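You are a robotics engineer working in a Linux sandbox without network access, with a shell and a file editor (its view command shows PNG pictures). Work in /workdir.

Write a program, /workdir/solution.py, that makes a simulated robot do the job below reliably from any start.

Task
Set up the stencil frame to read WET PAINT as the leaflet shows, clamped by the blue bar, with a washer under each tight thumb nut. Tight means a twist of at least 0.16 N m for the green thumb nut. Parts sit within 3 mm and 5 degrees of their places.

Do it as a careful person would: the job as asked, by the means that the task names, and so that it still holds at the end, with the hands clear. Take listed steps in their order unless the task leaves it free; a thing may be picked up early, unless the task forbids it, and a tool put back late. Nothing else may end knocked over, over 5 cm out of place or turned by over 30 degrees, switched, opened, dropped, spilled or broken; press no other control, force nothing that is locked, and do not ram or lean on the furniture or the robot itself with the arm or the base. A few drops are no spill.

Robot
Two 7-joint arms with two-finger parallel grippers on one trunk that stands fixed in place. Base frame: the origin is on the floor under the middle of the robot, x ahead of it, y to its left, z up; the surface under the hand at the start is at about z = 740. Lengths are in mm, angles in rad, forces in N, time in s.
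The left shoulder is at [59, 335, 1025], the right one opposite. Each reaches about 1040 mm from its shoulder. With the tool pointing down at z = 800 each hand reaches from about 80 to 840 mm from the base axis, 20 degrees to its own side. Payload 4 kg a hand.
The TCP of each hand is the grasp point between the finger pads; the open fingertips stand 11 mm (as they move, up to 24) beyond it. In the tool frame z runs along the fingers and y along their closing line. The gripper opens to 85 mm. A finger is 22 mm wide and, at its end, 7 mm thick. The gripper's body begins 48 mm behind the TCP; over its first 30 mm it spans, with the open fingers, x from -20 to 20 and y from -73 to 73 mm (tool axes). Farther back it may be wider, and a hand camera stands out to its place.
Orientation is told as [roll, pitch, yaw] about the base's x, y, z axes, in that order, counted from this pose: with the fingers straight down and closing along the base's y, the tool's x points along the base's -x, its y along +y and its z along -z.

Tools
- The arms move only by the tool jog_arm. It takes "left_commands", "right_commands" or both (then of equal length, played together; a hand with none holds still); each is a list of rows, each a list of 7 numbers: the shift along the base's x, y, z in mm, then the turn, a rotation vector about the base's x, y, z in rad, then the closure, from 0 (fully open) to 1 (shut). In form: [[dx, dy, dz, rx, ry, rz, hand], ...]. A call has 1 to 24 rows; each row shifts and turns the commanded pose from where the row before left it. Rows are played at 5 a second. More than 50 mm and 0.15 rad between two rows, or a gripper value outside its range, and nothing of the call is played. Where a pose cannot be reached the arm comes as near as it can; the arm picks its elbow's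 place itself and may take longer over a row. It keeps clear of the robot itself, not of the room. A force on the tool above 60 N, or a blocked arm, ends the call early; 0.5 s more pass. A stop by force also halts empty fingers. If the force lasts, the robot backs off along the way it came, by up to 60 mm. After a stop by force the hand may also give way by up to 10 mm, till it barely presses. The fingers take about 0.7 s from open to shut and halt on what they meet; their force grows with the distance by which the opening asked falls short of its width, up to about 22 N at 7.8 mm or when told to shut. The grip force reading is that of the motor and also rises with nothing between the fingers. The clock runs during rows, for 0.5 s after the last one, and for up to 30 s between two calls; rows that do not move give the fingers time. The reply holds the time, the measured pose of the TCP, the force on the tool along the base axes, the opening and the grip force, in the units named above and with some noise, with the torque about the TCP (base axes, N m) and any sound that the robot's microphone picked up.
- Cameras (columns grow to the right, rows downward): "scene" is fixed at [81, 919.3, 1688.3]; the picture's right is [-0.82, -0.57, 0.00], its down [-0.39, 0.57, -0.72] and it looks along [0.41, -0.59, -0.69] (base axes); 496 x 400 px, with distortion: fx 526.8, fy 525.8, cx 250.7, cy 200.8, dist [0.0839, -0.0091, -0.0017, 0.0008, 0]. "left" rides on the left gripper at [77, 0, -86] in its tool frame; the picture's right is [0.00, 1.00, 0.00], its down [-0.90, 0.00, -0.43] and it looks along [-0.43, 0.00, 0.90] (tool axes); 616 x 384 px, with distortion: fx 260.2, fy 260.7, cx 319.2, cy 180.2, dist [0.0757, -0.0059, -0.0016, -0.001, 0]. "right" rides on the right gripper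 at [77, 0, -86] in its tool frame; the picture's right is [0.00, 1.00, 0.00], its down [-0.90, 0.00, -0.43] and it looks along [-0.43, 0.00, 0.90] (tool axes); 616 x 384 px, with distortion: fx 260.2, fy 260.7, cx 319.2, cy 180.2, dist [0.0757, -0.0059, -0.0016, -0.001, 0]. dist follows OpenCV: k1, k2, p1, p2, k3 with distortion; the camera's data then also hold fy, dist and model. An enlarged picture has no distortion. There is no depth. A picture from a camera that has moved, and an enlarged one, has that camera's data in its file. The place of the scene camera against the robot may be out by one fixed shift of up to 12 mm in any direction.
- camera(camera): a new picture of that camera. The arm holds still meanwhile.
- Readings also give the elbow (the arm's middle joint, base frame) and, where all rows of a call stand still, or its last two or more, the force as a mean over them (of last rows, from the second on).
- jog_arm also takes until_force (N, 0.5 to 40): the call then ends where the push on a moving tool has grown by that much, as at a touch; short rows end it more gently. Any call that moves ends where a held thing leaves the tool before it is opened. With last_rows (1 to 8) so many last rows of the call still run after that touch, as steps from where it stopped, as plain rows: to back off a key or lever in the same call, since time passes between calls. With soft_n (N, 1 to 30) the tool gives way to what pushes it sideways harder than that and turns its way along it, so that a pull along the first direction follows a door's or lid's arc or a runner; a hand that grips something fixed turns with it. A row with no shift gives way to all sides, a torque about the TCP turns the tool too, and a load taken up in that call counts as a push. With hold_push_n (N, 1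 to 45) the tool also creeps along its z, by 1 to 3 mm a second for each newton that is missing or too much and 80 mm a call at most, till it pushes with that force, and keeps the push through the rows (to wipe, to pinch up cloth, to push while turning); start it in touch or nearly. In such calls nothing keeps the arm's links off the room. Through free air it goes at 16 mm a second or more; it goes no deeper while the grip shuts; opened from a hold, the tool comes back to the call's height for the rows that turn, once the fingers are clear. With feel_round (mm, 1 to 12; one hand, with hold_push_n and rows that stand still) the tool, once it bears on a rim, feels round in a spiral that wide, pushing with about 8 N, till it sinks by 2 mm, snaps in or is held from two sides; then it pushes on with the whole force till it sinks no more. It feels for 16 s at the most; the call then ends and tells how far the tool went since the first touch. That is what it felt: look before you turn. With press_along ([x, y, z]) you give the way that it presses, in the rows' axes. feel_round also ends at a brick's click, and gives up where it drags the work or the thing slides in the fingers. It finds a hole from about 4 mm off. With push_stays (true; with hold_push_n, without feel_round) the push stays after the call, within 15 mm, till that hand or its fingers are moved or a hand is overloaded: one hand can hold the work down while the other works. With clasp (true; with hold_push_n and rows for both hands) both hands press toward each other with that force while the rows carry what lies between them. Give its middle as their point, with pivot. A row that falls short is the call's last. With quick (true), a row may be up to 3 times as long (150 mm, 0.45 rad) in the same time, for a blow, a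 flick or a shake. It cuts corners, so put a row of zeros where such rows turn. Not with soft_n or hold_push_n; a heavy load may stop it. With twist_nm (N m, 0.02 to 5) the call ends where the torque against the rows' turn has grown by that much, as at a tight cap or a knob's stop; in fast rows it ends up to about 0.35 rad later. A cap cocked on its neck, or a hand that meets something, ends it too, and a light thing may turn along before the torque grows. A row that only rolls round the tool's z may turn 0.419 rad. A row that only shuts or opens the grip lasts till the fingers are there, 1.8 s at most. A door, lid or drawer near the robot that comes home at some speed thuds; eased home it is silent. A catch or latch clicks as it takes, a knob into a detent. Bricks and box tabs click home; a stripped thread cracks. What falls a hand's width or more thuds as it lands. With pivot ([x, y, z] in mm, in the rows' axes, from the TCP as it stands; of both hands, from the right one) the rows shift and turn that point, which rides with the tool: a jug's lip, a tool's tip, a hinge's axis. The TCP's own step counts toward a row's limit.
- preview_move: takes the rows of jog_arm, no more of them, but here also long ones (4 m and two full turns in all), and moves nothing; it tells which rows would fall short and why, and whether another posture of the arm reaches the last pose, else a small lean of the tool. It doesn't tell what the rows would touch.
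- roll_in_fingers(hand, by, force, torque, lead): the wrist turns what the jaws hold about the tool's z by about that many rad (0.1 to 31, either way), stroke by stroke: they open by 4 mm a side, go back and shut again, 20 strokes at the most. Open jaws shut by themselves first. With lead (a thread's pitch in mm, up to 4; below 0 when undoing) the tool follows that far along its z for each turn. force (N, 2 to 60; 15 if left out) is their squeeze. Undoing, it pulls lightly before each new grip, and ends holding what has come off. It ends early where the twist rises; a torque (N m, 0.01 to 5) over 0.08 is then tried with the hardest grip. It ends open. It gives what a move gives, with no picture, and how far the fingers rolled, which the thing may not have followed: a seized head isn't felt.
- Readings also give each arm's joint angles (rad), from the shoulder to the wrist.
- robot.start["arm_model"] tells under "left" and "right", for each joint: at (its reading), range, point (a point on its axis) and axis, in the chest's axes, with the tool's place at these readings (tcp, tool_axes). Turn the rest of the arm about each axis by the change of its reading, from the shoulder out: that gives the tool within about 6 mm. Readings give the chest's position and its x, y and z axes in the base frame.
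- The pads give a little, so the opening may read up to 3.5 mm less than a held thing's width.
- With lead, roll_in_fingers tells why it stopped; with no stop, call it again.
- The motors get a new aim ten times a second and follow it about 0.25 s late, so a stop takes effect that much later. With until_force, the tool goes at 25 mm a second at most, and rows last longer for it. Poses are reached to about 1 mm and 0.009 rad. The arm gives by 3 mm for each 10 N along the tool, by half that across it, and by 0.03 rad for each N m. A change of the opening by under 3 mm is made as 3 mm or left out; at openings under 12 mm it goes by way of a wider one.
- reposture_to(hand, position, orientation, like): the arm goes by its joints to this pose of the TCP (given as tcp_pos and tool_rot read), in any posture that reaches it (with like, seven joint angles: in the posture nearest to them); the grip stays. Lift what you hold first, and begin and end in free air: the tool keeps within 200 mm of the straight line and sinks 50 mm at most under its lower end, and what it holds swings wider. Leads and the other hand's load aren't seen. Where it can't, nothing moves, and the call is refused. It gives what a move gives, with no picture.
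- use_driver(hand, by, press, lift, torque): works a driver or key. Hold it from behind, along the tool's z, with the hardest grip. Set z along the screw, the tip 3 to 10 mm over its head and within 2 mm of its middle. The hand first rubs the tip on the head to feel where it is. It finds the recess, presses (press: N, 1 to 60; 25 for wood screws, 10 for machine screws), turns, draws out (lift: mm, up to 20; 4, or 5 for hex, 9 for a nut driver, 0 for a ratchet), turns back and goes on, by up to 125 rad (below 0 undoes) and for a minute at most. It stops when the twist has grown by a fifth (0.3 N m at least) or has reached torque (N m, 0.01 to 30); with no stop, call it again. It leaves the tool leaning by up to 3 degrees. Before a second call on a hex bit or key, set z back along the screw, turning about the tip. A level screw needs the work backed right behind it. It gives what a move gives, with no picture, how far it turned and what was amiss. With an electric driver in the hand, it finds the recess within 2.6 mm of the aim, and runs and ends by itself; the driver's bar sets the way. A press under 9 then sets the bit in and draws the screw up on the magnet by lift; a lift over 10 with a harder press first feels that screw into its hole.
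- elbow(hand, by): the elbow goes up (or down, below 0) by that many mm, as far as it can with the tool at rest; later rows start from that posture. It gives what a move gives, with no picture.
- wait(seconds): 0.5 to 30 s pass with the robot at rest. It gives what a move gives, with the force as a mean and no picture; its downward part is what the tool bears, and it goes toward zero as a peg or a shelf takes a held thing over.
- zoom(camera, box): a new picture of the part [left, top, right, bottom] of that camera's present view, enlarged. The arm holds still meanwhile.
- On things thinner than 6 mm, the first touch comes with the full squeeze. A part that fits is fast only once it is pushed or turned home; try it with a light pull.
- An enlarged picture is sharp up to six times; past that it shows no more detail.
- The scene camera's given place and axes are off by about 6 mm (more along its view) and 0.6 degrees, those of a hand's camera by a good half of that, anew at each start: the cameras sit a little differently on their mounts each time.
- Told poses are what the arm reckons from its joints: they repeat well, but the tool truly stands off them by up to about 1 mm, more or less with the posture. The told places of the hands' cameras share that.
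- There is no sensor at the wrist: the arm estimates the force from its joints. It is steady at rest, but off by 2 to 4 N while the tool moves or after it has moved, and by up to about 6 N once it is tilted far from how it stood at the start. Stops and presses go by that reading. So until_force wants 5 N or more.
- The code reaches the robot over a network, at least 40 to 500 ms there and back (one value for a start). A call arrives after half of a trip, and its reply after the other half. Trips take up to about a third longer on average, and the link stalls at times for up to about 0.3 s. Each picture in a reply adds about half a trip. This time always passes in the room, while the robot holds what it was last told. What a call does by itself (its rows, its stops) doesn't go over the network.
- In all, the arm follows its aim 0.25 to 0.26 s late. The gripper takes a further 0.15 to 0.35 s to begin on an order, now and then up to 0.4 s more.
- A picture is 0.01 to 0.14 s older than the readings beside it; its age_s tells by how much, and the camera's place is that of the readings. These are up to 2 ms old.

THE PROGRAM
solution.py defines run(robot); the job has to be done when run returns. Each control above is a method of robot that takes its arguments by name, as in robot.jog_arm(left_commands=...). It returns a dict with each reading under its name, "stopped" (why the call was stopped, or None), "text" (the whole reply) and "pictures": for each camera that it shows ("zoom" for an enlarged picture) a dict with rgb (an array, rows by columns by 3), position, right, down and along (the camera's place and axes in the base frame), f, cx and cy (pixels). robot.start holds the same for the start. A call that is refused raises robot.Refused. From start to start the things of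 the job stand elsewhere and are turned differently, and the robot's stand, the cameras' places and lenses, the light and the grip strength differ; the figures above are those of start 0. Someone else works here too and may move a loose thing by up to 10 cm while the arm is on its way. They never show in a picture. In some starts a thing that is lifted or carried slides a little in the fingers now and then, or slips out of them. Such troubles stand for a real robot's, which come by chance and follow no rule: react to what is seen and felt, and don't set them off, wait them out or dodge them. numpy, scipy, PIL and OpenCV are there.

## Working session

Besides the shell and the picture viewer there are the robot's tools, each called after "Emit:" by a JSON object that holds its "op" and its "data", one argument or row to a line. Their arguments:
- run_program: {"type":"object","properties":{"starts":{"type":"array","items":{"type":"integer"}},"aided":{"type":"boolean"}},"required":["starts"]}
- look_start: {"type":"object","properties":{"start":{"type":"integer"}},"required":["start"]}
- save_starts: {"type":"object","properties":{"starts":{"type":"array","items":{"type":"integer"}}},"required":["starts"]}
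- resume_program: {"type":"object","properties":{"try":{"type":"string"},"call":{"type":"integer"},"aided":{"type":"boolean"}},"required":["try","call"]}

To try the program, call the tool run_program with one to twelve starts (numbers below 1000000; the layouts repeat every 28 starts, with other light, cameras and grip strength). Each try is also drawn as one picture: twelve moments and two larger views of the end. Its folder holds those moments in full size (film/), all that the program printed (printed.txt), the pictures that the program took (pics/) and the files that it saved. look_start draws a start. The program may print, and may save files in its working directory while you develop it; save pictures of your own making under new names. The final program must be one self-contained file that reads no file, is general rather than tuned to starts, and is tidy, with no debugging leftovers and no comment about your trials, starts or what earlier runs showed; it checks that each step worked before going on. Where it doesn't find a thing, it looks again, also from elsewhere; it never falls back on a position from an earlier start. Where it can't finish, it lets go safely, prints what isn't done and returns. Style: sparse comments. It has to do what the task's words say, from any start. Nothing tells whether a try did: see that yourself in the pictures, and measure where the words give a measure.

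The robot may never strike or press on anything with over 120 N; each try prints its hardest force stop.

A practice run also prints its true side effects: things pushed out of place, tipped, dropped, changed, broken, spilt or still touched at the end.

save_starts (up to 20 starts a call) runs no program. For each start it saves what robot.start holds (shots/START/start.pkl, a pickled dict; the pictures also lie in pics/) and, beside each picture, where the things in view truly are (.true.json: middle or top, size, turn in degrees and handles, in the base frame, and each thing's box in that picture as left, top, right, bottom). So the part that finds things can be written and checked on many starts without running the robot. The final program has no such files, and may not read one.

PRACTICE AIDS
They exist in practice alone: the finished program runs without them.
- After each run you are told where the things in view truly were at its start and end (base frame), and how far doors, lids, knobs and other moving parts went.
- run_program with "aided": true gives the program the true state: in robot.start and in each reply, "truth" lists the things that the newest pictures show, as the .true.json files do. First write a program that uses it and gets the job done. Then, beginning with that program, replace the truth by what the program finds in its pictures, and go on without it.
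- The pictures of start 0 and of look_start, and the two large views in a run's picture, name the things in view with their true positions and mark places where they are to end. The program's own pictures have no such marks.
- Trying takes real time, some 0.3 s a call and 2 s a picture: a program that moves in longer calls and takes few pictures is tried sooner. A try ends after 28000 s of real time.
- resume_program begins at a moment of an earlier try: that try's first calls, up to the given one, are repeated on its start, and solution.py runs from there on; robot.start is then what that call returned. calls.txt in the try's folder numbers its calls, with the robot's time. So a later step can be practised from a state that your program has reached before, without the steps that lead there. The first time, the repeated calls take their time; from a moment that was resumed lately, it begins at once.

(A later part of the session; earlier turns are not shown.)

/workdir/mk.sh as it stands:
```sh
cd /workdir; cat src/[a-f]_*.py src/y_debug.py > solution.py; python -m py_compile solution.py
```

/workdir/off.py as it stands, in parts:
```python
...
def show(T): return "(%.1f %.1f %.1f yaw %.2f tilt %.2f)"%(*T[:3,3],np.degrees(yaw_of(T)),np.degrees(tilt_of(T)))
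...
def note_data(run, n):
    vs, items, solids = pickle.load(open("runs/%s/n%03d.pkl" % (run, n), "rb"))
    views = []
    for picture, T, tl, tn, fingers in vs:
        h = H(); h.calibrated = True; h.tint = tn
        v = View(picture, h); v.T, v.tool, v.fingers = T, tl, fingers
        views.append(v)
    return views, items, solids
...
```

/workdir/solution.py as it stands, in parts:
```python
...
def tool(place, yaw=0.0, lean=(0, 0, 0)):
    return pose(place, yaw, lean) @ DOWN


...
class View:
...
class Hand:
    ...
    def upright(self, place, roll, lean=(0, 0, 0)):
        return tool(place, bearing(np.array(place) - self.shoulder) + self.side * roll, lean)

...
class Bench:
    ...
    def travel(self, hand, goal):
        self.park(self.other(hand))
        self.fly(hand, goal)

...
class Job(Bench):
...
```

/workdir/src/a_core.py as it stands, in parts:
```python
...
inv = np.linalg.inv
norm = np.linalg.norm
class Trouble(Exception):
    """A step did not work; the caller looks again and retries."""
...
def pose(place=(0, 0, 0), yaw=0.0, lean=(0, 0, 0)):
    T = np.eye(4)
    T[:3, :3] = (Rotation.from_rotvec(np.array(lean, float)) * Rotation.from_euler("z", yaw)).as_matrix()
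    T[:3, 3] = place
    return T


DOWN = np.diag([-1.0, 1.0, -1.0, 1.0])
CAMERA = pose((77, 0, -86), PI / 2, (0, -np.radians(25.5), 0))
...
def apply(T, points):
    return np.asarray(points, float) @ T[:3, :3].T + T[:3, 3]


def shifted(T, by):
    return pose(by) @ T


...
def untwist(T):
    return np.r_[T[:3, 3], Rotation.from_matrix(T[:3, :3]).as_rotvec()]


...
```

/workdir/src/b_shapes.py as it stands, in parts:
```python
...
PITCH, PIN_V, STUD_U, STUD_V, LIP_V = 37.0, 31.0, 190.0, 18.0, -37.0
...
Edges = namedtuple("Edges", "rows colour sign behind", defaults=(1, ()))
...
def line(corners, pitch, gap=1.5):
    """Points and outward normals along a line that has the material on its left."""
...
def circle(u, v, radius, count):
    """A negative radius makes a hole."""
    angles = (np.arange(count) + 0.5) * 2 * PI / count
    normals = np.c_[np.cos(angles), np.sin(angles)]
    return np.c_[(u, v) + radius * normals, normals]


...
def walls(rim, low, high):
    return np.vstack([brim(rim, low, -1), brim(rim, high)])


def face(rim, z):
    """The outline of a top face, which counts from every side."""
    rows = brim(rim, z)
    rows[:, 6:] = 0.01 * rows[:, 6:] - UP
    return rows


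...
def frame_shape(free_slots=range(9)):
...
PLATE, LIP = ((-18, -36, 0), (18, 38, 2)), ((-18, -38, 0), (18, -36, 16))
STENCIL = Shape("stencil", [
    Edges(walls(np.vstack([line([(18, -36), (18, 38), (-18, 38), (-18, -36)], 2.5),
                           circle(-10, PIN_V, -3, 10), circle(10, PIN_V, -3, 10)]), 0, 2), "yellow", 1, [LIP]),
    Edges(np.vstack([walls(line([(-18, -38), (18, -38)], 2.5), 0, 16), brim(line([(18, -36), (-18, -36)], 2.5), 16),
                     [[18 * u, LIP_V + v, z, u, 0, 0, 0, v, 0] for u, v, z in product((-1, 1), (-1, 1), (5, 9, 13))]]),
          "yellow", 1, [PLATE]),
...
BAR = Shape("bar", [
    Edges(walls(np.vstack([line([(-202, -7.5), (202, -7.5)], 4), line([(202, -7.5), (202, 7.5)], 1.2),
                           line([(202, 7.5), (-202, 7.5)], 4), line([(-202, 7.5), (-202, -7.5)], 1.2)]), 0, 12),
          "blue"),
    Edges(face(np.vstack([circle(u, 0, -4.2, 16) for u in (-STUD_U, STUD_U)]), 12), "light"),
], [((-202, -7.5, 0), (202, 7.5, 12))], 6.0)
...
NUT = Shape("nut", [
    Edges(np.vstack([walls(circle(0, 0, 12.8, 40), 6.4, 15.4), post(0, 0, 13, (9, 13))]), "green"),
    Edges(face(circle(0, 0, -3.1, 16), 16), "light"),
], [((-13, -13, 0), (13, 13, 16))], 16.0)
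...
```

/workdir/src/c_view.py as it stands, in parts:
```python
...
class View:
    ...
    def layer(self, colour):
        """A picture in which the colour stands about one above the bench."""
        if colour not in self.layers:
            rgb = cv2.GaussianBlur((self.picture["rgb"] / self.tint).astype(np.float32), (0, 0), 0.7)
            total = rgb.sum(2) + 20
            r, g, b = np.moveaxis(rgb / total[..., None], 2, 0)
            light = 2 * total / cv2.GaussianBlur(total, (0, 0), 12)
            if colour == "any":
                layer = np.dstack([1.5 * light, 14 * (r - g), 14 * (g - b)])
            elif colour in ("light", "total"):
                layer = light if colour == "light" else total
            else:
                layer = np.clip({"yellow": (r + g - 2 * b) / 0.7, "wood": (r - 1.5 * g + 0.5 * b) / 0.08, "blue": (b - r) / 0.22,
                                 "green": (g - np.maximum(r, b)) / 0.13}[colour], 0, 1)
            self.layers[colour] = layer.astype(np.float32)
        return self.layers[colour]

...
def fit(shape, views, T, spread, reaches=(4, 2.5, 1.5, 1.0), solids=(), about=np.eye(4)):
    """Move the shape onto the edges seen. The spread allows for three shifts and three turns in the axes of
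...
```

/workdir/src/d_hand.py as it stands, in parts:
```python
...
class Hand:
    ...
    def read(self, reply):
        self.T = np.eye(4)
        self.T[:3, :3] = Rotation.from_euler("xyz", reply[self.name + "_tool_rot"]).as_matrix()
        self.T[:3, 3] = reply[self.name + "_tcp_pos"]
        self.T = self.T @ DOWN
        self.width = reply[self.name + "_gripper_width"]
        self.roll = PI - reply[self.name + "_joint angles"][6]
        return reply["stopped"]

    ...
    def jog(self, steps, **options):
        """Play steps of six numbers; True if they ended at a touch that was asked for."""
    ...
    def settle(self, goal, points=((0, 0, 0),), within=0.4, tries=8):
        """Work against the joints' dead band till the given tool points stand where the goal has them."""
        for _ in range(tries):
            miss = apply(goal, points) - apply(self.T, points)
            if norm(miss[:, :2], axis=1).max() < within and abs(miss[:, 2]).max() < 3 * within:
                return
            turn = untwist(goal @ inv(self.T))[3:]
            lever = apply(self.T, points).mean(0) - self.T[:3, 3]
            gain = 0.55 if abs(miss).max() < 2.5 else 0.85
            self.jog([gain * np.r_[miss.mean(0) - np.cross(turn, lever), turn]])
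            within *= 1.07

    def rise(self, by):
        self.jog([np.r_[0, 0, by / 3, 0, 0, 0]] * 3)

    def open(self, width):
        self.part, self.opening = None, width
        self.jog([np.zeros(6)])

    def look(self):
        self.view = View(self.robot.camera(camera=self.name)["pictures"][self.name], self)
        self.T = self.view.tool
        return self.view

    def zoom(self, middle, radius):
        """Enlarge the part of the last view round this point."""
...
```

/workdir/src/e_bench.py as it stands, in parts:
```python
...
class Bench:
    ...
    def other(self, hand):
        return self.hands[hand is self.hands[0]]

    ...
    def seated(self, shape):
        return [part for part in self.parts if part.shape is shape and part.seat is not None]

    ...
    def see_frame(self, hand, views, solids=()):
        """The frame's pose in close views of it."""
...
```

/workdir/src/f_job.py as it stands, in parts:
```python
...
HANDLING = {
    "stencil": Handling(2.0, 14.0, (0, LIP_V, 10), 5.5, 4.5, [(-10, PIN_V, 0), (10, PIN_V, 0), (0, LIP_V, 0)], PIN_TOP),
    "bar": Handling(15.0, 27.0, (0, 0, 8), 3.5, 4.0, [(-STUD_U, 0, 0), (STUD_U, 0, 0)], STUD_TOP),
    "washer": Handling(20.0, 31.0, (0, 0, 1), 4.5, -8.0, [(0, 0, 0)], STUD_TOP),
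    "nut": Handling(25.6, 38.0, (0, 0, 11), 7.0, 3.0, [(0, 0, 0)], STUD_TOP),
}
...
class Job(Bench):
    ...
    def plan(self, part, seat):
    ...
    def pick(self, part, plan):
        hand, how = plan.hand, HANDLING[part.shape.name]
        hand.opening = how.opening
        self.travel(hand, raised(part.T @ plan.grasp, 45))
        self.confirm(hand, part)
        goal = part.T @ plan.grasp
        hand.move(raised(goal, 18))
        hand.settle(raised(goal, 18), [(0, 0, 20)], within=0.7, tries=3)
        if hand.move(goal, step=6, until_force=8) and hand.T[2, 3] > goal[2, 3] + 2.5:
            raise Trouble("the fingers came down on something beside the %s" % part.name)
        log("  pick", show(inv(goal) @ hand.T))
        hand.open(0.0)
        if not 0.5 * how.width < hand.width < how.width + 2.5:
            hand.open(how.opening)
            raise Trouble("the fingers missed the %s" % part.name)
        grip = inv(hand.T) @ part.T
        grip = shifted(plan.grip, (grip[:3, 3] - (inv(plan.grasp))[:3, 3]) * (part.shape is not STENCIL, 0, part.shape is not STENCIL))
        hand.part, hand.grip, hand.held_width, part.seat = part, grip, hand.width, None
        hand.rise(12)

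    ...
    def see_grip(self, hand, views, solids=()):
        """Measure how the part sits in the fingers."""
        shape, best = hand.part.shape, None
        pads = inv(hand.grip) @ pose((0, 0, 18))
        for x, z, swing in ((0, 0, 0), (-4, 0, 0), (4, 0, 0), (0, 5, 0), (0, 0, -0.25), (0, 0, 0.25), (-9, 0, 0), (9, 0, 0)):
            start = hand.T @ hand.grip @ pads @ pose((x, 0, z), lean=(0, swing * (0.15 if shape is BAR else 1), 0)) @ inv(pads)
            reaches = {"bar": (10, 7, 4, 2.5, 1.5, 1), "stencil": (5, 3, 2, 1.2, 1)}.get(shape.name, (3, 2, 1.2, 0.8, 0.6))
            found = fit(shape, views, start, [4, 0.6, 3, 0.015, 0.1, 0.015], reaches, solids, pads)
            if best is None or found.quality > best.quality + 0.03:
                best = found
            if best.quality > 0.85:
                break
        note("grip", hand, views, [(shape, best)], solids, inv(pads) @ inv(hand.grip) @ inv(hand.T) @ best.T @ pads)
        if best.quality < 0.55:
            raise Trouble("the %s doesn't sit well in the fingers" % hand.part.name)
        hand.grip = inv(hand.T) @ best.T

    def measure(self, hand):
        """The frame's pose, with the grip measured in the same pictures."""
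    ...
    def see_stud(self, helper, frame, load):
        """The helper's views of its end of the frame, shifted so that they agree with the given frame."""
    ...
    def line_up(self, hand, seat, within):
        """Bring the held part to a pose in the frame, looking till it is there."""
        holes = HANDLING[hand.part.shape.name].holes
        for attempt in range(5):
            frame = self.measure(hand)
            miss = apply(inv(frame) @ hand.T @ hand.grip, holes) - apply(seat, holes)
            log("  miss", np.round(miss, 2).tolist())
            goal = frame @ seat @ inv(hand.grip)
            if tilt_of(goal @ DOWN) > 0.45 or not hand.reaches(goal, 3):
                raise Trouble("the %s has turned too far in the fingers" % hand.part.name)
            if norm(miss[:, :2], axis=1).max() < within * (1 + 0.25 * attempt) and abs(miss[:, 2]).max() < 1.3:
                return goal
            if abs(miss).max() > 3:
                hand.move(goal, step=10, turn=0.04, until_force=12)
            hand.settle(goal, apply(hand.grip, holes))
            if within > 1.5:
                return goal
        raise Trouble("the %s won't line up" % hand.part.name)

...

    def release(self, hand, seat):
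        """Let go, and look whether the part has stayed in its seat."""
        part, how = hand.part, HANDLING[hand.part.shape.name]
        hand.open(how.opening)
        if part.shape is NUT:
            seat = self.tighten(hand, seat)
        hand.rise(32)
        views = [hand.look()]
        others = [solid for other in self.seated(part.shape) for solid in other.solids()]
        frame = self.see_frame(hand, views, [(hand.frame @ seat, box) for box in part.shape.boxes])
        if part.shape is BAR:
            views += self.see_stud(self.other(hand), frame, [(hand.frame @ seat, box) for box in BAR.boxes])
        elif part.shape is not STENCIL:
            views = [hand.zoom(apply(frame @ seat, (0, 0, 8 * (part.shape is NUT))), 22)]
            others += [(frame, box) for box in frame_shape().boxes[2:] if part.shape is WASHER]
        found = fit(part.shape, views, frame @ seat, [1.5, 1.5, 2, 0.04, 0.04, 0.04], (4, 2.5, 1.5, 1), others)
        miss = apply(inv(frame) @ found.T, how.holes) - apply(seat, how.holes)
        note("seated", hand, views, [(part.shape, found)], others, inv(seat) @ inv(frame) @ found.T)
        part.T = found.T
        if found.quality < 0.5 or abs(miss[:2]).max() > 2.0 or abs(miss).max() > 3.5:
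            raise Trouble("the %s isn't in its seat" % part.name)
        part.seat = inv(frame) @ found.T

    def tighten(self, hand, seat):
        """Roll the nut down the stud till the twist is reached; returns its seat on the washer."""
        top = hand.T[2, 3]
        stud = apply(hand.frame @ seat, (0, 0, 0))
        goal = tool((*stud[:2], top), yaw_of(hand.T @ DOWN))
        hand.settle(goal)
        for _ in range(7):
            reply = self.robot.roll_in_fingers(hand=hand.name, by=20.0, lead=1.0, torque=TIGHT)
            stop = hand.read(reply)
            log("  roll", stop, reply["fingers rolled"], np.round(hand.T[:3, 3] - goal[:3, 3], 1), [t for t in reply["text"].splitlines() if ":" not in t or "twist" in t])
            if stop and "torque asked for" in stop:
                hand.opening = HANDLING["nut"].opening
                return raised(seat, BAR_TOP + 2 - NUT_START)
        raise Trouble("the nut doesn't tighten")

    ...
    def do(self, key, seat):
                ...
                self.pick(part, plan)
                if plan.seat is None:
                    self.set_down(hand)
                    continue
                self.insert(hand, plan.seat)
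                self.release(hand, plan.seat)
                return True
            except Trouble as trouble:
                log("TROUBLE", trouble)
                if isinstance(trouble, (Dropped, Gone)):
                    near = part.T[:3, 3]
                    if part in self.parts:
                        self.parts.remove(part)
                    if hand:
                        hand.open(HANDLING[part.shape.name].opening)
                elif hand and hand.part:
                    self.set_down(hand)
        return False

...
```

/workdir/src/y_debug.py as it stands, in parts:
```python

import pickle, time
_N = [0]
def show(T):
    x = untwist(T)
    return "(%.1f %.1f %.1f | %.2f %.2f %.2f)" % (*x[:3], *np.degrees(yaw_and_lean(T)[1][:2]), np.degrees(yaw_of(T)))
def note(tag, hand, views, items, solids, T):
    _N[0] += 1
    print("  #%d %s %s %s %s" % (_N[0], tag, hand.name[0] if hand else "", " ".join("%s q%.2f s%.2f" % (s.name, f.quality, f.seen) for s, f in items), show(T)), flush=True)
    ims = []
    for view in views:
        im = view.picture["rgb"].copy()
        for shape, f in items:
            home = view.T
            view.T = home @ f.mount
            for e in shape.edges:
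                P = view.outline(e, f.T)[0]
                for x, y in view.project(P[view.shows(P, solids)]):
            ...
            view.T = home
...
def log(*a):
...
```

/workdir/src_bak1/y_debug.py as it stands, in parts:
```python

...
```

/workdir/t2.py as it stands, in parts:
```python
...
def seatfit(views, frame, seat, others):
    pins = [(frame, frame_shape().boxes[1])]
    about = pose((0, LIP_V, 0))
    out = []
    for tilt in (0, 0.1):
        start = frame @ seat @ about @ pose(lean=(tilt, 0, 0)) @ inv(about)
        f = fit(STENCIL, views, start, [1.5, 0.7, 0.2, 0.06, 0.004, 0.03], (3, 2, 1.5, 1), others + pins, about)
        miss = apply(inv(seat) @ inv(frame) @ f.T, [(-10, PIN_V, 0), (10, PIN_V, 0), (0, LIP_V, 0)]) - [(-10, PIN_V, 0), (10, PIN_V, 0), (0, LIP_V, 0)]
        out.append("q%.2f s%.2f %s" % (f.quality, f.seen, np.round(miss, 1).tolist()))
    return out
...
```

View /tmp/a.png

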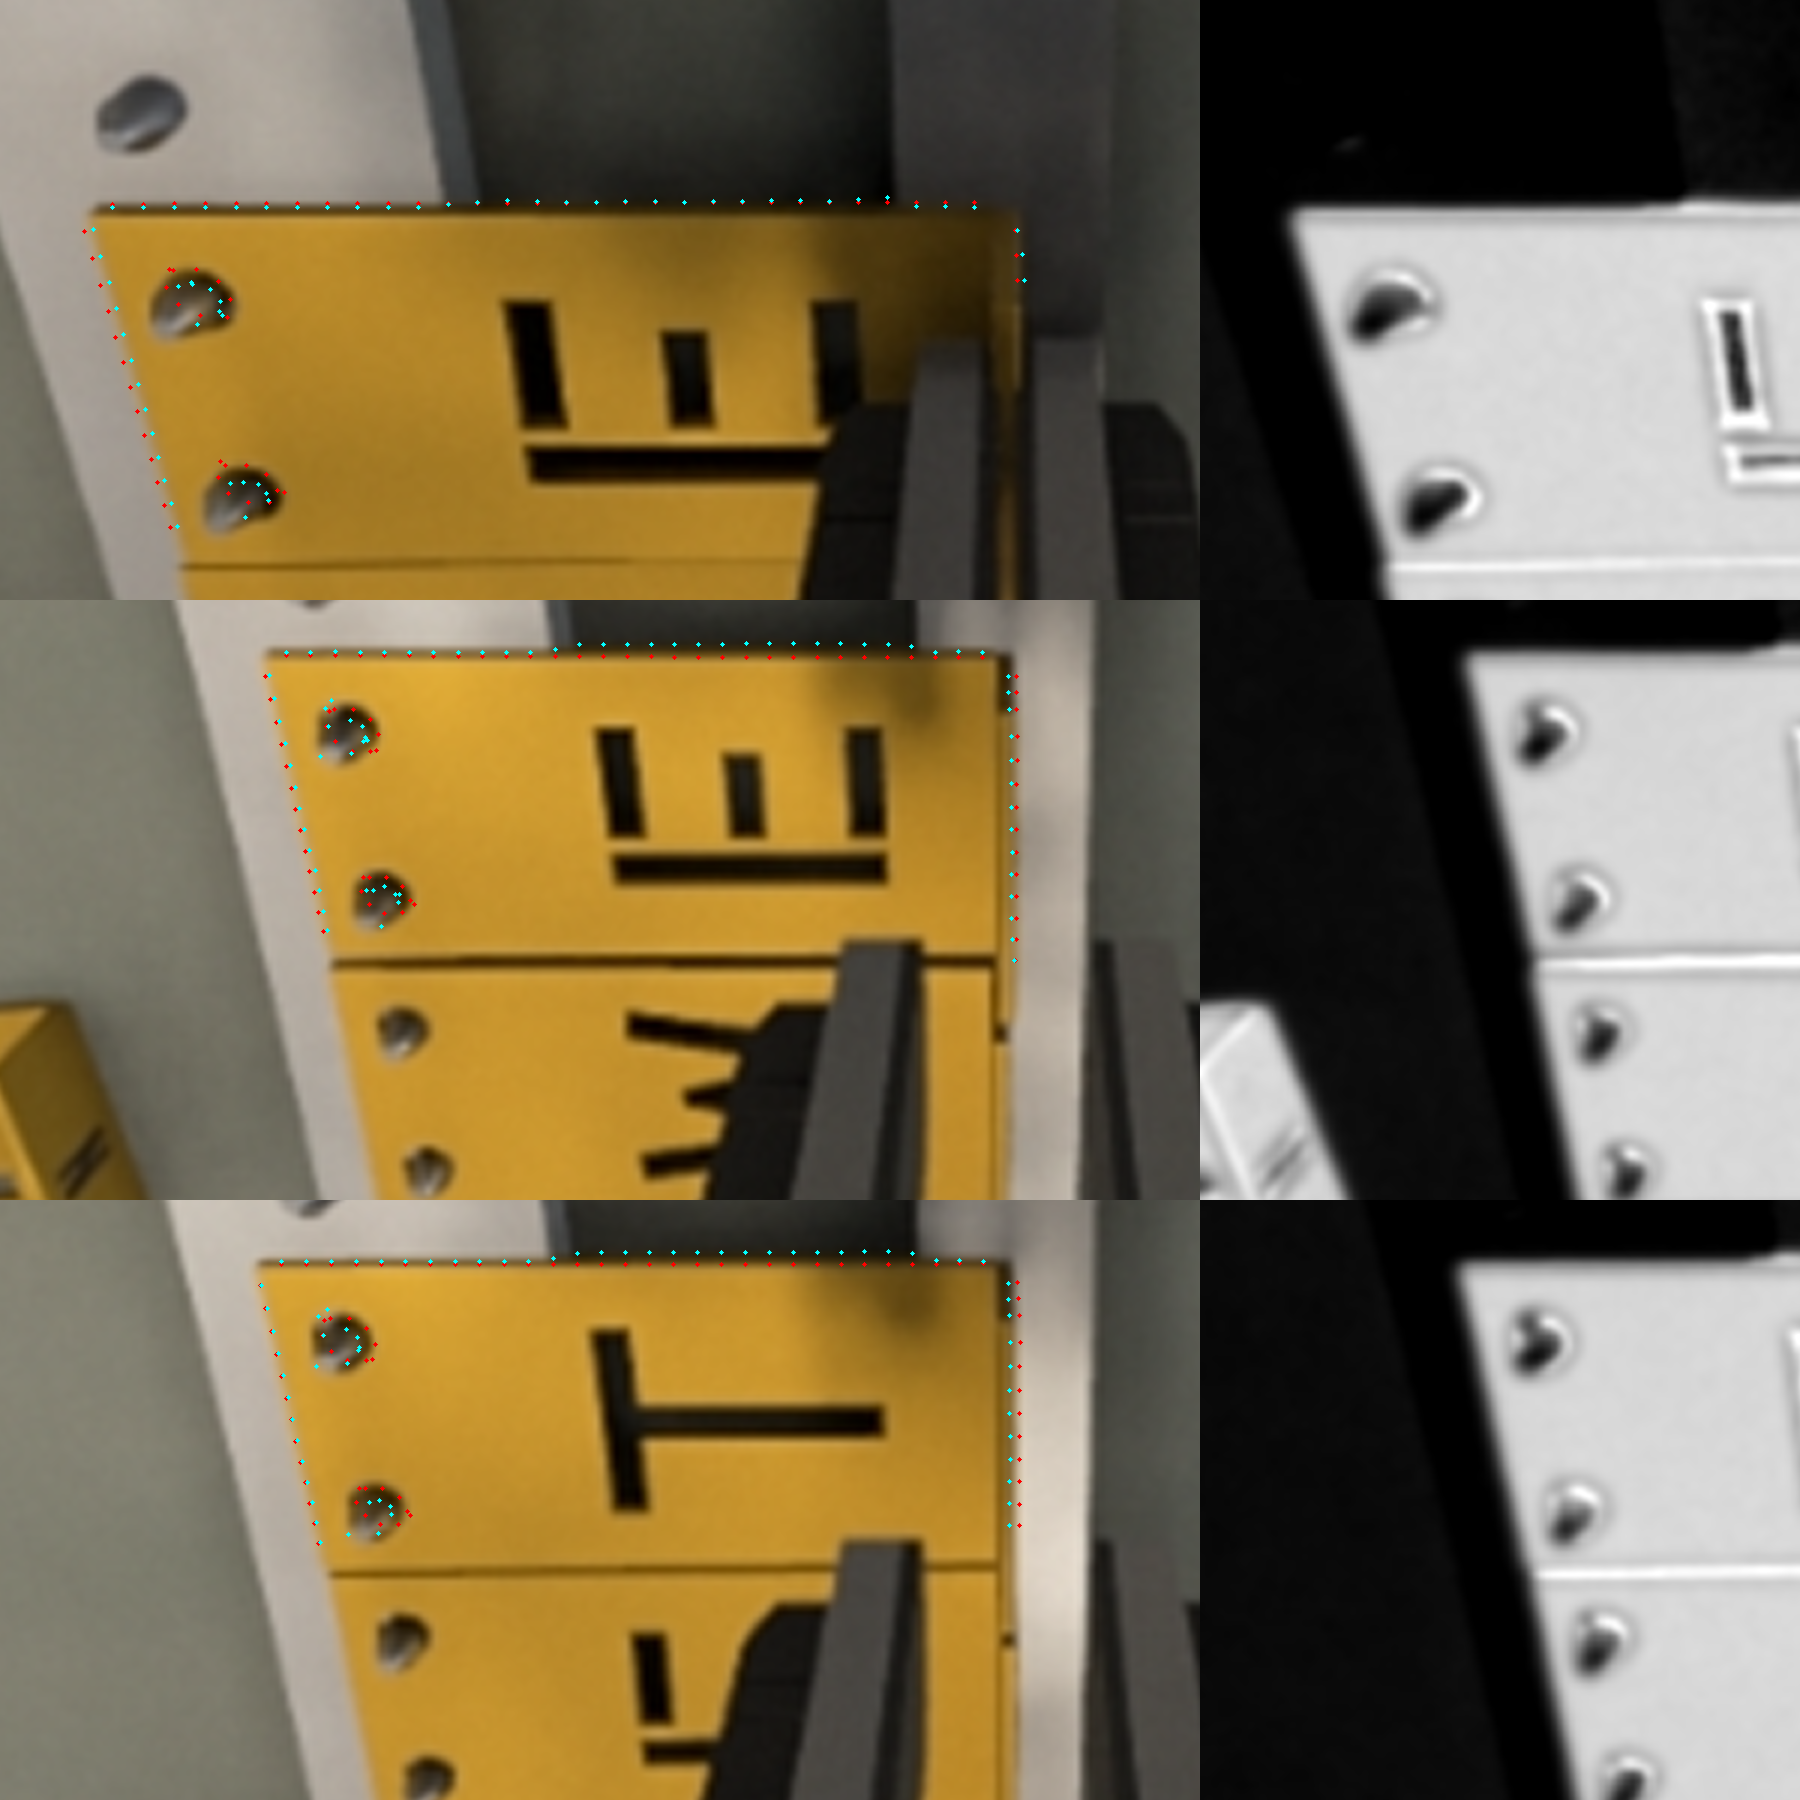

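```bash
cd /workdir && python - <<'EOF'
import re
s = open("src/c_view.py").read()
old = s[s.index("            light = 2 * total /"):s.index("            self.layers[colour] = layer.astype")]
new = '''            around = cv2.GaussianBlur(total, (0, 0), 12)
            light = 2 * total / around
            if colour == "any":
                layer = np.dstack([1.5 * light, 14 * (r - g), 14 * (g - b)])
            elif colour in ("light", "total"):
                layer = light if colour == "light" else total
            elif colour == "lit yellow":  # unlike a hue, this doesn't spread into the dark beside it
                paint = np.maximum(r + g - 2 * b, 0) * total
                layer = paint / np.maximum(cv2.blur(maximum_filter(paint, 13), (7, 7)), 0.35 * around)
            else:
                layer = np.clip({"yellow": (r + g - 2 * b) / 0.7, "wood": (r - 1.5 * g + 0.5 * b) / 0.08, "blue": (b - r) / 0.22,
                                 "green": (g - np.maximum(r, b)) / 0.13}[colour], 0, 1)
'''
open("src/c_view.py", "w").write(s.replace(old, new))
s = open("src/b_shapes.py").read()
old = s[s.index("    Edges(walls(np.vstack([line([(18, -36)"):s.index("    Edges(np.vstack([walls(line([(-18, -38)")]
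new = '''    Edges(face(np.vstack([line([(18, -36), (18, 38), (-18, 38), (-18, -36)], 2.5),
                          circle(-10, PIN_V, -3, 10), circle(10, PIN_V, -3, 10)]), 1.9), "lit yellow", 1, [LIP]),
'''
open("src/b_shapes.py", "w").write(s.replace(old, new))
EOF
python t2.py
cat > t3.py <<'EOF'
from off import *
for n in (19,20,21,22,23,24,25,26,30,31,32,33,34,35,36,37,41,42,43,44,45,46,47,48):
    views, items, solids = note_data("022_start1", n)
    v = views[0]
    f = fit(STENCIL, views, items[0][1], [3, 3, 3, 0.004, 0.004, 0.08])
    print(n, "q%.2f" % f.quality, show(f.T), np.round((inv(v.tool) @ f.T)[:3, 3], 1))
EOF
python t3.py
```

```text
30
   q1.00 s0.37 [[0.1, 0.9, 0.5], [0.1, 0.9, 0.5], [0.1, 0.9, 0.1]]
   q1.00 s0.37 [[0.5, 1.0, 1.0], [0.5, 0.9, 1.0], [0.2, 1.0, 0.2]]
32
   q1.00 s0.56 [[0.8, 1.0, 1.3], [0.8, 0.8, 1.2], [0.2, 1.0, 0.1]]
   q1.00 s0.56 [[1.0, 1.0, 1.5], [1.0, 0.8, 1.5], [0.2, 0.9, 0.1]]
41
   q1.00 s0.23 [[1.2, 0.1, 2.0], [1.2, -0.2, 2.0], [0.4, -0.0, -0.0]]
   q0.64 s0.34 [[2.0, 0.5, 3.4], [2.0, 0.0, 3.4], [0.4, 0.4, 0.0]]
43
   q1.00 s0.32 [[0.4, 0.3, -1.0], [0.4, 0.5, -1.0], [1.3, 0.4, -0.0]]
   q1.00 s0.40 [[0.6, 0.1, -0.8], [0.6, 0.3, -0.8], [1.3, 0.2, -0.0]]
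58
   q1.00 s0.23 [[-0.2, 0.0, -1.3], [-0.2, 0.2, -1.3], [0.6, 0.1, -0.0]]
   q1.00 s0.23 [[0.4, 0.4, -0.2], [0.4, 0.4, -0.2], [0.6, 0.4, 0.0]]
60
   q1.00 s0.39 [[0.5, 0.5, -1.0], [0.5, 0.7, -1.0], [1.1, 0.6, -0.0]]
   q1.00 s0.43 [[0.6, 0.5, -0.9], [0.6, 0.7, -0.9], [1.1, 0.6, 0.0]]
19 q0.94 (696.1 81.4 739.8 yaw -94.55 tilt 0.67) [ -0.2 -37.6  76. ]
20 q0.93 (696.6 81.0 739.8 yaw -94.13 tilt 0.40) [  0.7 -37.4  30.2]
21 q1.00 (697.1 81.9 738.3 yaw -94.02 tilt 0.56) [ -0.3 -37.8  31.9]
22 q1.00 (697.2 81.7 747.8 yaw -93.79 tilt 0.58) [ -0.2 -37.7  32. ]
23 q1.00 (696.4 81.6 758.0 yaw -93.90 tilt 0.54) [  0.  -37.4  31.7]
24 q1.00 (697.2 81.4 748.1 yaw -93.99 tilt 0.41) [ -0.1 -37.5  31.9]
25 q1.00 (696.6 81.4 738.4 yaw -93.98 tilt 0.56) [ -0.2 -37.7  31.8]
26 q1.00 (696.7 81.4 738.3 yaw -93.95 tilt 0.57) [ -0.3 -37.8  31.9]
30 q0.95 (680.5 337.4 740.1 yaw -90.71 tilt 0.29) [  0.2 -36.8  77. ]
31 q0.97 (680.8 337.6 739.4 yaw -90.74 tilt 0.12) [  0.1 -36.7  29.6]
32 q1.00 (681.9 338.4 738.6 yaw -90.10 tilt 0.57) [ -0.6 -37.6  30.6]
33 q0.99 (681.7 338.2 748.5 yaw -89.91 tilt 0.76) [ -0.4 -37.6  30.7]
34 q1.00 (681.8 338.1 758.4 yaw -89.97 tilt 0.84) [ -0.2 -37.4  30.6]
35 q1.00 (681.9 338.5 747.5 yaw -89.91 tilt 0.91) [ -0.6 -37.7  31.1]
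36 q0.98 (681.0 337.7 739.5 yaw -90.28 tilt 0.29) [  0.1 -37.   29.7]
37 q0.99 (681.0 337.8 739.8 yaw -90.40 tilt 0.15) [  0.3 -36.7  29.4]
41 q0.96 (692.8 139.1 739.6 yaw -89.21 tilt 0.94) [ -0.5 -36.1  77. ]
42 q0.96 (692.9 139.1 739.7 yaw -88.85 tilt 0.42) [ -1.  -37.   30.4]
43 q1.00 (693.7 139.4 738.5 yaw -89.09 tilt 0.28) [ -1.3 -37.6  31.8]
44 q1.00 (694.2 140.4 748.0 yaw -88.90 tilt 0.57) [ -1.3 -37.7  31.9]
45 q0.98 (693.6 139.9 758.3 yaw -89.10 tilt 0.11) [ -1.  -37.4  31.8]
46 q0.99 (693.7 140.1 747.9 yaw -88.94 tilt 0.47) [ -1.  -37.4  31.6]
47 q1.00 (694.1 140.3 738.2 yaw -89.20 tilt 0.29) [ -1.3 -37.5  31.8]
48 q1.00 (694.4 140.4 738.1 yaw -89.23 tilt 0.33) [ -1.5 -37.7  32. ]
```

```bash
cd /workdir && sed -i 's|    pins = \[(frame, frame_shape().boxes\[1\])\]|    pins = [(frame @ seat @ pose((u, PIN_V, 0)), ((-2.5, -2.5, 0), (2.5, 2.5, 8))) for u in (-10, 10)]|' t2.py && python t2.py
```

```text
30
   q1.00 s0.52 [[-0.4, 0.8, -0.4], [-0.4, 0.9, -0.5], [-0.1, 0.8, 0.0]]
   q1.00 s0.52 [[-0.4, 0.8, -0.4], [-0.4, 0.9, -0.5], [-0.1, 0.8, 0.1]]
32
   q0.96 s0.70 [[-0.5, 1.0, -1.5], [-0.5, 1.2, -1.6], [-0.0, 1.1, -0.0]]
   q0.96 s0.70 [[-0.5, 1.0, -1.4], [-0.5, 1.2, -1.5], [0.0, 1.1, 0.1]]
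41
   q0.97 s0.35 [[0.3, -0.6, 0.1], [0.3, -0.6, 0.1], [0.3, -0.6, -0.0]]
   q0.97 s0.35 [[0.3, -0.5, 0.1], [0.3, -0.6, 0.1], [0.3, -0.5, -0.1]]
43
   q1.00 s0.46 [[0.4, 0.2, -1.1], [0.4, 0.5, -1.1], [1.3, 0.4, -0.0]]
   q1.00 s0.46 [[0.5, 0.2, -1.0], [0.5, 0.4, -1.0], [1.3, 0.3, -0.0]]
58
   q1.00 s0.35 [[0.4, 0.4, -0.4], [0.4, 0.4, -0.4], [0.5, 0.4, 0.0]]
   q1.00 s0.35 [[0.5, 0.4, -0.3], [0.5, 0.4, -0.3], [0.5, 0.4, 0.0]]
60
   q1.00 s0.46 [[0.5, 0.5, -1.0], [0.5, 0.7, -1.0], [1.1, 0.6, -0.0]]
   q1.00 s0.46 [[0.6, 0.5, -0.9], [0.6, 0.7, -0.9], [1.2, 0.6, 0.0]]
```

```bash
cd /workdir && python - <<'EOF'
s = open("src/f_job.py").read()
def rep(a, b):
    global s
    assert s.count(a) == 1, a
    s = s.replace(a, b)
rep('''        grip = inv(hand.T) @ part.T
        grip = shifted(plan.grip, (grip[:3, 3] - (inv(plan.grasp))[:3, 3]) * (part.shape is not STENCIL, 0, part.shape is not STENCIL))
''', '''        off = apply(inv(hand.T) @ part.T, how.pinch) - apply(inv(plan.grasp), how.pinch)
        grip = shifted(plan.grip, off * (1, 0, 1))  # along their closing line the pads centre the part
''')
rep('''[4, 0.6, 3, 0.015, 0.1, 0.015], reaches, solids, pads)''', '''[4, 0.03 if shape is STENCIL else 0.5, 1.5, 0.002, 0.1, 0.01], reaches, solids, pads)''')
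rep('''            frame = self.measure(hand)
            miss = apply(inv(frame) @ hand.T @ hand.grip, how.holes) - apply(seat, how.holes)
            log("  down", touched, np.round(miss, 2).tolist())
            if miss[:, 2].max() < (2.5 if part.shape is STENCIL else 5.5):
                return
''', '''            if part.shape is STENCIL:
                at = self.see_seated(hand, part, seat)
            else:
                at = inv(self.measure(hand)) @ hand.T @ hand.grip
            miss = apply(at, how.holes) - apply(seat, how.holes)
            log("  down", touched, np.round(miss, 2).tolist())
            if miss[:, 2].max() < (3.5 if part.shape is STENCIL else 5.5):
                return
''')
old = s[s.index("    def release(self"):s.index("    def tighten(self")]
rep(old, '''    def see_seated(self, hand, part, seat):
        """The pose in the frame of a part that is in or near its seat."""
        shape, views = part.shape, [hand.look()]
        load = [(hand.frame @ seat, box) for box in shape.boxes]
        frame = self.see_frame(hand, views, load)
        solids = [solid for other in self.seated(shape) if other is not part for solid in other.solids()]
        about, spread, starts = np.eye(4), [1.5, 1.5, 2, 0.02, 0.02, 0.004], [seat]
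        if shape is STENCIL:  # one that has missed its pins lies on them, sloping down to its lip
            about, spread = pose((0, LIP_V, 0)), [1.5, 0.7, 0.2, 0.06, 0.004, 0.03]
            starts.append(seat @ about @ pose(lean=(0.1, 0, 0)) @ inv(about))
            solids += [(frame @ seat @ pose((u, PIN_V, 0)), ((-2.5, -2.5, 0), (2.5, 2.5, 8))) for u in (-10, 10)]
        else:
            solids += [(frame, box) for box in frame_shape().boxes[2:]]
            if shape is BAR:
                views += self.see_stud(self.other(hand), frame, load)
            else:
                views = [hand.zoom(apply(frame @ seat, (0, 0, 8 * (shape is NUT))), 22)]
        found = max((fit(shape, views, frame @ start, spread, (3, 2, 1.5, 1), solids, about) for start in starts),
                    key=lambda option: option.quality)
        note("seated", hand, views, [(shape, found)], solids, inv(seat) @ inv(frame) @ found.T)
        if found.quality < 0.6:
            raise Trouble("the %s doesn't show in its seat" % part.name)
        return inv(frame) @ found.T

    def release(self, hand, seat):
        """Let go, and look whether the part has stayed in its seat."""
        part, how = hand.part, HANDLING[hand.part.shape.name]
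        part.T = hand.T @ hand.grip
        hand.open(how.opening)
        if part.shape is NUT:
            seat = self.tighten(hand, seat)
        hand.rise(32)
        at = self.see_seated(hand, part, seat)
        miss = apply(at, how.holes) - apply(seat, how.holes)
        if abs(miss[:, :2]).max() > 2.7 or miss[:, 2].max() > 3.5:
            raise Trouble("the %s isn't in its seat" % part.name)
        part.seat, part.T = seat, hand.frame @ seat

''')
rep('''                log("TROUBLE", trouble)
''', '''                log("TROUBLE", trouble)
                if not isinstance(trouble, Gone): return False
''')
open("src/f_job.py", "w").write(s)
s = open("src/d_hand.py").read()
rep('''            self.jog([gain * np.r_[miss.mean(0) - np.cross(turn, lever), turn]])
''', '''            self.jog([gain * np.r_[miss.mean(0) - np.cross(turn, lever), turn]])
            if self.force > 14:
                raise Trouble("the %s hand has met something" % self.name)
''')
rep('''        self.width = reply[self.name + "_gripper_width"]
''', '''        self.width = reply[self.name + "_gripper_width"]
        self.force = norm(reply[self.name + "_contact_force"])
''')
open("src/d_hand.py", "w").write(s)
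EOF
sh mk.sh
```

```text
(no output)
```

Emit:
{"op": "run_program", "data": {
  "starts": [1]
}}

```text
start 1: the program ran to its end; ended at 182 s after 151 calls; force stops 0; side effects: none; picture: runs/023_start1/film.png
truly, at the start (base frame, mm): stencil frame middle [576.0, 231.0, 761.0], turned -89.0 degrees; letter stencil middle [696.0, 81.0, 748.0], turned -94.0 degrees; letter stencil middle [681.0, 337.0, 748.0], turned -91.0 degrees; letter stencil middle [770.0, -80.0, 748.0], turned 55.0 degrees; blank stencil middle [697.0, 195.0, 748.0], turned -92.0 degrees; letter stencil middle [761.0, 503.0, 748.0], turned 53.0 degrees; letter stencil middle [689.0, 15.0, 748.0], turned -101.0 degrees; letter stencil middle [689.0, 256.0, 748.0], turned -84.0 degrees; letter stencil middle [686.0, 396.0, 748.0], turned -85.0 degrees; letter stencil middle [693.0, 139.0, 748.0], turned -89.0 degrees; blue clamp bar middle [397.0, 197.0, 746.0], turned -81.0 degrees; steel washer middle [653.0, 508.0, 757.0], turned 59.0 degrees; steel washer middle [632.0, -83.0, 757.0], turned 86.0 degrees; green thumb nut middle [593.0, 572.0, 748.0], turned -135.0 degrees; green thumb nut middle [507.0, -52.0, 748.0], turned 99.0 degrees; orange end disc middle [520.0, -240.0, 745.0], turned 90.0 degrees
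truly, at the end (base frame, mm): stencil frame middle [576.0, 231.0, 761.0], turned -89.0 degrees; letter stencil middle [574.0, 379.0, 759.0], turned -89.0 degrees; letter stencil middle [574.0, 343.0, 759.0], turned -90.0 degrees; letter stencil middle [770.0, -80.0, 748.0], turned 55.0 degrees; blank stencil middle [575.0, 268.0, 759.0], turned -90.0 degrees; letter stencil middle [761.0, 503.0, 748.0], turned 53.0 degrees; letter stencil middle [689.0, 15.0, 748.0], turned -101.0 degrees; letter stencil middle [689.0, 256.0, 748.0], turned -84.0 degrees; letter stencil middle [686.0, 396.0, 748.0], turned -85.0 degrees; letter stencil middle [575.0, 305.0, 759.0], turned -89.0 degrees; blue clamp bar middle [397.0, 197.0, 746.0], turned -81.0 degrees; steel washer middle [653.0, 508.0, 757.0], turned 59.0 degrees; green thumb nut middle [593.0, 572.0, 748.0], turned -135.0 degrees; green thumb nut middle [507.0, -52.0, 748.0], turned 99.0 degrees; narrow blue ring middle [480.0, -455.0, 746.0], turned 90.0 degrees; narrow blue ring middle [530.0, -325.0, 746.0], turned 90.0 degrees
0.8 | -1.30 0.04 0.20)
PLAN T stencil (693.4 138.8 739.4 | -0.33 0.82 -89.31) (0, 'left', '(0.0 -37.0 28.8 | 0.00 0.00 180.00)', True)
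  #43 examine 0.82 l stencil q0.94 s0.96 (692.5 139.2 740.0 | -0.35 -0.24 -89.13)
  pick (0.0 -0.3 0.5 | 0.06 0.05 -0.34)
  #44 frame l frame q0.99 s0.27 (0.2 0.1 0.2 | 0.05 -0.10 0.03)
  #45 grip l stencil q0.99 s0.64 (-0.1 -0.0 2.5 | -0.03 -0.59 -0.29)
  miss [[-0.59, 0.0, 18.45], [-0.59, 0.11, 18.18], [-0.22, 0.06, 18.46]]
  #46 frame l frame q1.00 s0.22 (-0.2 -0.0 -0.0 | -0.01 -0.05 -0.01)
  #47 grip l stencil q1.00 s0.58 (0.1 -0.0 -0.0 | 0.02 0.05 -0.14)
  miss [[3.6, 0.53, 1.67], [3.6, 0.52, 1.71], [3.55, 0.52, 1.17]]
  #48 frame l frame q0.98 s0.21 (0.3 -0.1 0.1 | 0.03 -0.14 -0.08)
  #49 grip l stencil q1.00 s0.57 (-0.0 -0.0 -0.0 | 0.02 0.10 0.00)
  miss [[0.35, -0.16, 0.69], [0.35, -0.15, 0.75], [0.38, -0.15, 0.29]]
  #50 frame l frame q0.99 s0.22 (-0.4 0.1 -0.3 | 0.03 -0.06 0.07)
  #51 seated l stencil q1.00 s0.36 (0.5 0.2 0.5 | 0.70 -0.02 -0.14)
  down False [[0.53, 0.25, 0.84], [0.53, 0.2, 0.85], [0.36, 0.23, 0.02]]
  #52 frame l frame q1.00 s0.29 (0.3 0.1 0.0 | 0.17 -0.16 -0.05)
  #53 seated l stencil q1.00 s0.46 (0.7 0.3 -0.7 | -1.02 0.04 0.29)
PLAN blank stencil (697.0 195.6 739.3 | -0.22 0.80 -92.70) (-1, 'left', '(0.0 -37.0 28.8 | 0.00 0.00 180.00)', True)
  #54 examine 0.83 l stencil q0.96 s0.95 (695.8 196.3 739.8 | -0.37 -0.13 -92.63)
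  pick (0.1 -0.2 0.3 | -0.15 -0.02 0.17)
  #55 frame l frame q1.00 s0.28 (-0.2 0.2 0.1 | 0.08 -0.07 -0.00)
  #56 grip l stencil q1.00 s0.64 (0.0 -0.0 1.9 | -0.00 -0.55 -0.34)
  miss [[-1.32, 0.09, 19.32], [-1.33, 0.33, 19.06], [-0.53, 0.22, 19.18]]
  #57 frame l frame q1.00 s0.23 (-0.3 -0.3 -0.1 | 0.01 -0.09 0.02)
  #58 grip l stencil q1.00 s0.58 (0.1 -0.0 -0.1 | 0.01 0.11 -0.10)
  miss [[3.22, 0.29, 1.17], [3.22, 0.24, 1.23], [3.08, 0.27, 1.08]]
  #59 frame l frame q1.00 s0.22 (0.1 -0.0 -0.3 | 0.01 -0.15 -0.04)
  #60 grip l stencil q1.00 s0.57 (0.0 0.0 0.0 | -0.01 -0.02 -0.00)
  miss [[0.18, 0.13, 0.82], [0.18, 0.1, 0.72], [0.08, 0.12, 1.02]]
  #61 frame l frame q1.00 s0.23 (0.2 0.8 0.7 | 0.11 -0.12 0.06)
  #62 seated l stencil q0.98 s0.36 (0.6 -0.3 0.0 | 0.04 0.04 -0.10)
  down False [[0.61, -0.32, 0.04], [0.61, -0.36, 0.02], [0.49, -0.34, -0.02]]
  #63 frame l frame q1.00 s0.29 (0.0 -0.8 -0.5 | 0.12 -0.15 -0.04)
  #64 seated l stencil q1.00 s0.46 (0.5 0.0 -0.6 | -0.83 0.03 -0.09)
PLAN P stencil (759.9 502.5 739.5 | 1.31 -0.48 53.59) None
TROUBLE out of reach
Not done: 'P'
```

```bash
cd /workdir && cat dat.py; cat > t3.py <<'EOF'
from off import *
import glob
for f in sorted(glob.glob("shots/*/start.pkl")):
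    s = pickle.load(open(f, "rb"))
    out = []
    for name in ("left", "right"):
        T = np.eye(4); T[:3, :3] = Rotation.from_euler("xyz", s[name + "_tool_rot"]).as_matrix(); T[:3, 3] = s[name + "_tcp_pos"]; T = T @ DOWN
        p = s["pictures"][name]
        C = np.eye(4); C[:3, :3] = np.array([p["right"], p["down"], p["along"]]).T; C[:3, 3] = p["position"]
        d = inv(T) @ C
        out.append((np.round(d[:3, 3], 1), np.round(np.degrees(untwist(d @ inv(CAMERA))[3:]), 2), round(p["f"], 1)))
    print(f.split("/")[1], *out[0], *out[1])
print(s["left_tool_rot"], s["left_tcp_pos"], s["pictures"]["left"]["right"], s["pictures"]["left"]["position"])
EOF
python t3.py
```

```text
import pickle,numpy as np
from PIL import Image
STARTS=[0,1,2,3,4,5,10,11,12,13]
def load(s):
    return pickle.load(open(f"runs/{'016' if s==0 else '017'}_start{s}/data.pkl","rb"))
def tile(ims,cols,out="/tmp/a.png",scale=1):
    ims=[np.asarray(i) for i in ims];ims=[np.dstack([i]*3) if i.ndim==2 else i for i in ims]
    h=max(i.shape[0] for i in ims);w=max(i.shape[1] for i in ims);rows=-(-len(ims)//cols)
    M=np.zeros((rows*h,cols*w,3),np.uint8)
    for k,i in enumerate(ims): M[k//cols*h:k//cols*h+i.shape[0],k%cols*w:k%cols*w+i.shape[1]]=np.clip(i,0,255)
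    im=Image.fromarray(M)
    if scale!=1: im=im.resize((int(im.width*scale),int(im.height*scale)),Image.LANCZOS)
    im.save(out)
0 [ 77.    0.3 -86.5] [ 0.05 -0.02 -0.07] 260.2 [ 77.3   1.  -85.7] [0.09 0.1  0.05] 260.2
1 [ 77.   -0.4 -86.8] [-0.05 -0.04  0.04] 260.2 [ 76.5  -1.1 -85.8] [0.04 0.01 0.05] 260.2
10 [ 77.1   0.2 -87.2] [0.02 0.08 0.09] 260.2 [ 77.9   0.1 -85.4] [-0.02  0.    0.09] 260.2
11 [ 76.5   0.2 -86.6] [ 0.01  0.01 -0.04] 260.2 [ 75.7   0.4 -85.7] [-0.02  0.02 -0.01] 260.2
12 [ 77.    0.3 -86.7] [-0.04 -0.04  0.  ] 260.2 [ 77.4   0.9 -85.7] [-0.03 -0.02 -0.03] 260.2
13 [ 77.1   0.3 -86.4] [-0.09  0.01  0.01] 260.2 [ 77.9   0.4 -85.6] [-0.06  0.01  0.05] 260.2
2 [ 76.4   0.2 -85.5] [-0.03 -0.11  0.02] 260.2 [ 77.4   0.9 -85.8] [-0.02 -0.06  0.02] 260.2
3 [ 77.2  -0.3 -86.8] [-0.02  0.01  0.06] 260.2 [ 77.4  -1.3 -85.7] [-0.03  0.04 -0.03] 260.2
4 [ 76.8   0.4 -86.8] [ 0.06 -0.05  0.02] 260.2 [ 77.    1.  -85.7] [ 0.06 -0.04 -0.03] 260.2
5 [ 76.9  -0.5 -86.6] [ 0.   -0.04  0.06] 260.2 [ 76.5  -1.2 -86.1] [ 0.02 -0.03  0.08] 260.2
6 [ 77.   -0.4 -86.5] [-0.12  0.04 -0.01] 260.2 [ 76.9  -1.  -86. ] [-0.08  0.05 -0.02] 260.2
7 [ 76.7   0.1 -86.6] [0.06 0.12 0.06] 260.2 [ 75.8   0.3 -85.8] [0.08 0.11 0.15] 260.2
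8 [ 76.4   0.  -86.8] [-0.14  0.12 -0.01] 260.2 [ 76.2   0.8 -85.8] [-0.09  0.08  0.08] 260.2
9 [ 76.8   0.3 -86.8] [-0.04  0.03  0.04] 260.2 [ 77.4   0.6 -85.5] [-0.06 -0.03 -0.04] 260.2
[0.0, 0.0, 0.0] [439.7, 133.4, 1075.9] [6.e-04 1.e+00 7.e-04] [ 362.9  133.7 1162.7]
```

```bash
cd /workdir && cat > /tmp/exp.py <<'EOF'

def run(robot):
    job = Job(robot)
    for hand in job.hands:
        for place, roll in (((400, 300, 1000), 0.5), ((400, 300, 1000), 3.5), ((650, 300, 900), 3.5), ((650, 0, 900), 1.5), ((350, 0, 900), 1.5), ((350, 400, 900), 1.5)):
            job.travel(hand, hand.upright(np.array(place) * (1, hand.side, 1), roll))
            a = hand.T
            r = robot.camera(camera=hand.name)
            hand.read(r)
            v = View(r["pictures"][hand.name], hand)
            print(hand.name, place, roll, "jog-cam reading", np.round(a[:3, 3] - hand.T[:3, 3], 1), "camera-implied minus told", np.round(v.tool[:3, 3] - hand.T[:3, 3], 2), np.round(untwist(v.tool @ inv(hand.T))[3:], 4))
EOF
sh mk.sh; cat /tmp/exp.py >> solution.py
```

```text
(no output)
```

Emit:
{"op": "run_program", "data": {
  "starts": [3]
}}

```text
start 3: the program crashed; ended at 6 s after 3 calls; force stops 0; side effects: none; picture: runs/024_start3/film.png
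truly, at the start (base frame, mm): stencil frame middle [613.0, 160.0, 761.0], turned -90.0 degrees; letter stencil middle [739.0, 23.0, 748.0], turned -90.0 degrees; letter stencil middle [730.0, 292.0, 748.0], turned -84.0 degrees; letter stencil middle [598.0, -190.0, 748.0], turned 37.0 degrees; blank stencil middle [729.0, 163.0, 748.0], turned -106.0 degrees; letter stencil middle [685.0, 524.0, 748.0], turned -95.0 degrees; letter stencil middle [748.0, -66.0, 748.0], turned -93.0 degrees; letter stencil middle [741.0, 230.0, 748.0], turned -87.0 degrees; letter stencil middle [769.0, 387.0, 748.0], turned 51.0 degrees; letter stencil middle [719.0, 90.0, 748.0], turned -105.0 degrees; blue clamp bar middle [508.0, 174.0, 746.0], turned -98.0 degrees; steel washer middle [648.0, 465.0, 757.0], turned 90.0 degrees; steel washer middle [725.0, -131.0, 757.0], turned 99.0 degrees; green thumb nut middle [593.0, 466.0, 748.0], turned -178.0 degrees; green thumb nut middle [639.0, -113.0, 748.0], turned 4.0 degrees; orange end disc middle [570.0, -290.0, 745.0], turned 90.0 degrees
truly, at the end (base frame, mm): stencil frame middle [613.0, 160.0, 761.0], turned -90.0 degrees; letter stencil middle [739.0, 23.0, 748.0], turned -90.0 degrees; letter stencil middle [730.0, 292.0, 748.0], turned -84.0 degrees; letter stencil middle [598.0, -190.0, 748.0], turned 37.0 degrees; blank stencil middle [729.0, 163.0, 748.0], turned -106.0 degrees; letter stencil middle [685.0, 524.0, 748.0], turned -95.0 degrees; letter stencil middle [748.0, -66.0, 748.0], turned -93.0 degrees; letter stencil middle [741.0, 230.0, 748.0], turned -87.0 degrees; letter stencil middle [769.0, 387.0, 748.0], turned 51.0 degrees; letter stencil middle [719.0, 90.0, 748.0], turned -105.0 degrees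; blue clamp bar middle [508.0, 174.0, 746.0], turned -98.0 degrees; steel washer middle [648.0, 465.0, 757.0], turned 90.0 degrees; steel washer middle [725.0, -131.0, 757.0], turned 99.0 degrees; green thumb nut middle [593.0, 466.0, 748.0], turned -178.0 degrees; narrow blue ring middle [530.0, -505.0, 746.0], turned 90.0 degrees; narrow blue ring middle [580.0, -375.0, 746.0], turned 90.0 degrees
Traceback (most recent call last):
  File "solution.py", line 1275, in run
    hand.read(r)
    ~~~~~~~~~^^^
  File "solution.py", line 532, in read
    self.T[:3, :3] = Rotation.from_euler("xyz", reply[self.name + "_tool_rot"]).as_matrix()
                                                ~~~~~^^^^^^^^^^^^^^^^^^^^^^^^^
KeyError: 'left_tool_rot'
```

```bash
cd /workdir && sed -i 's/            hand.read(r)/            hand.read(robot.wait(seconds=0.5))/' /tmp/exp.py && sh mk.sh; cat /tmp/exp.py >> solution.py
```

```text
(no output)
```

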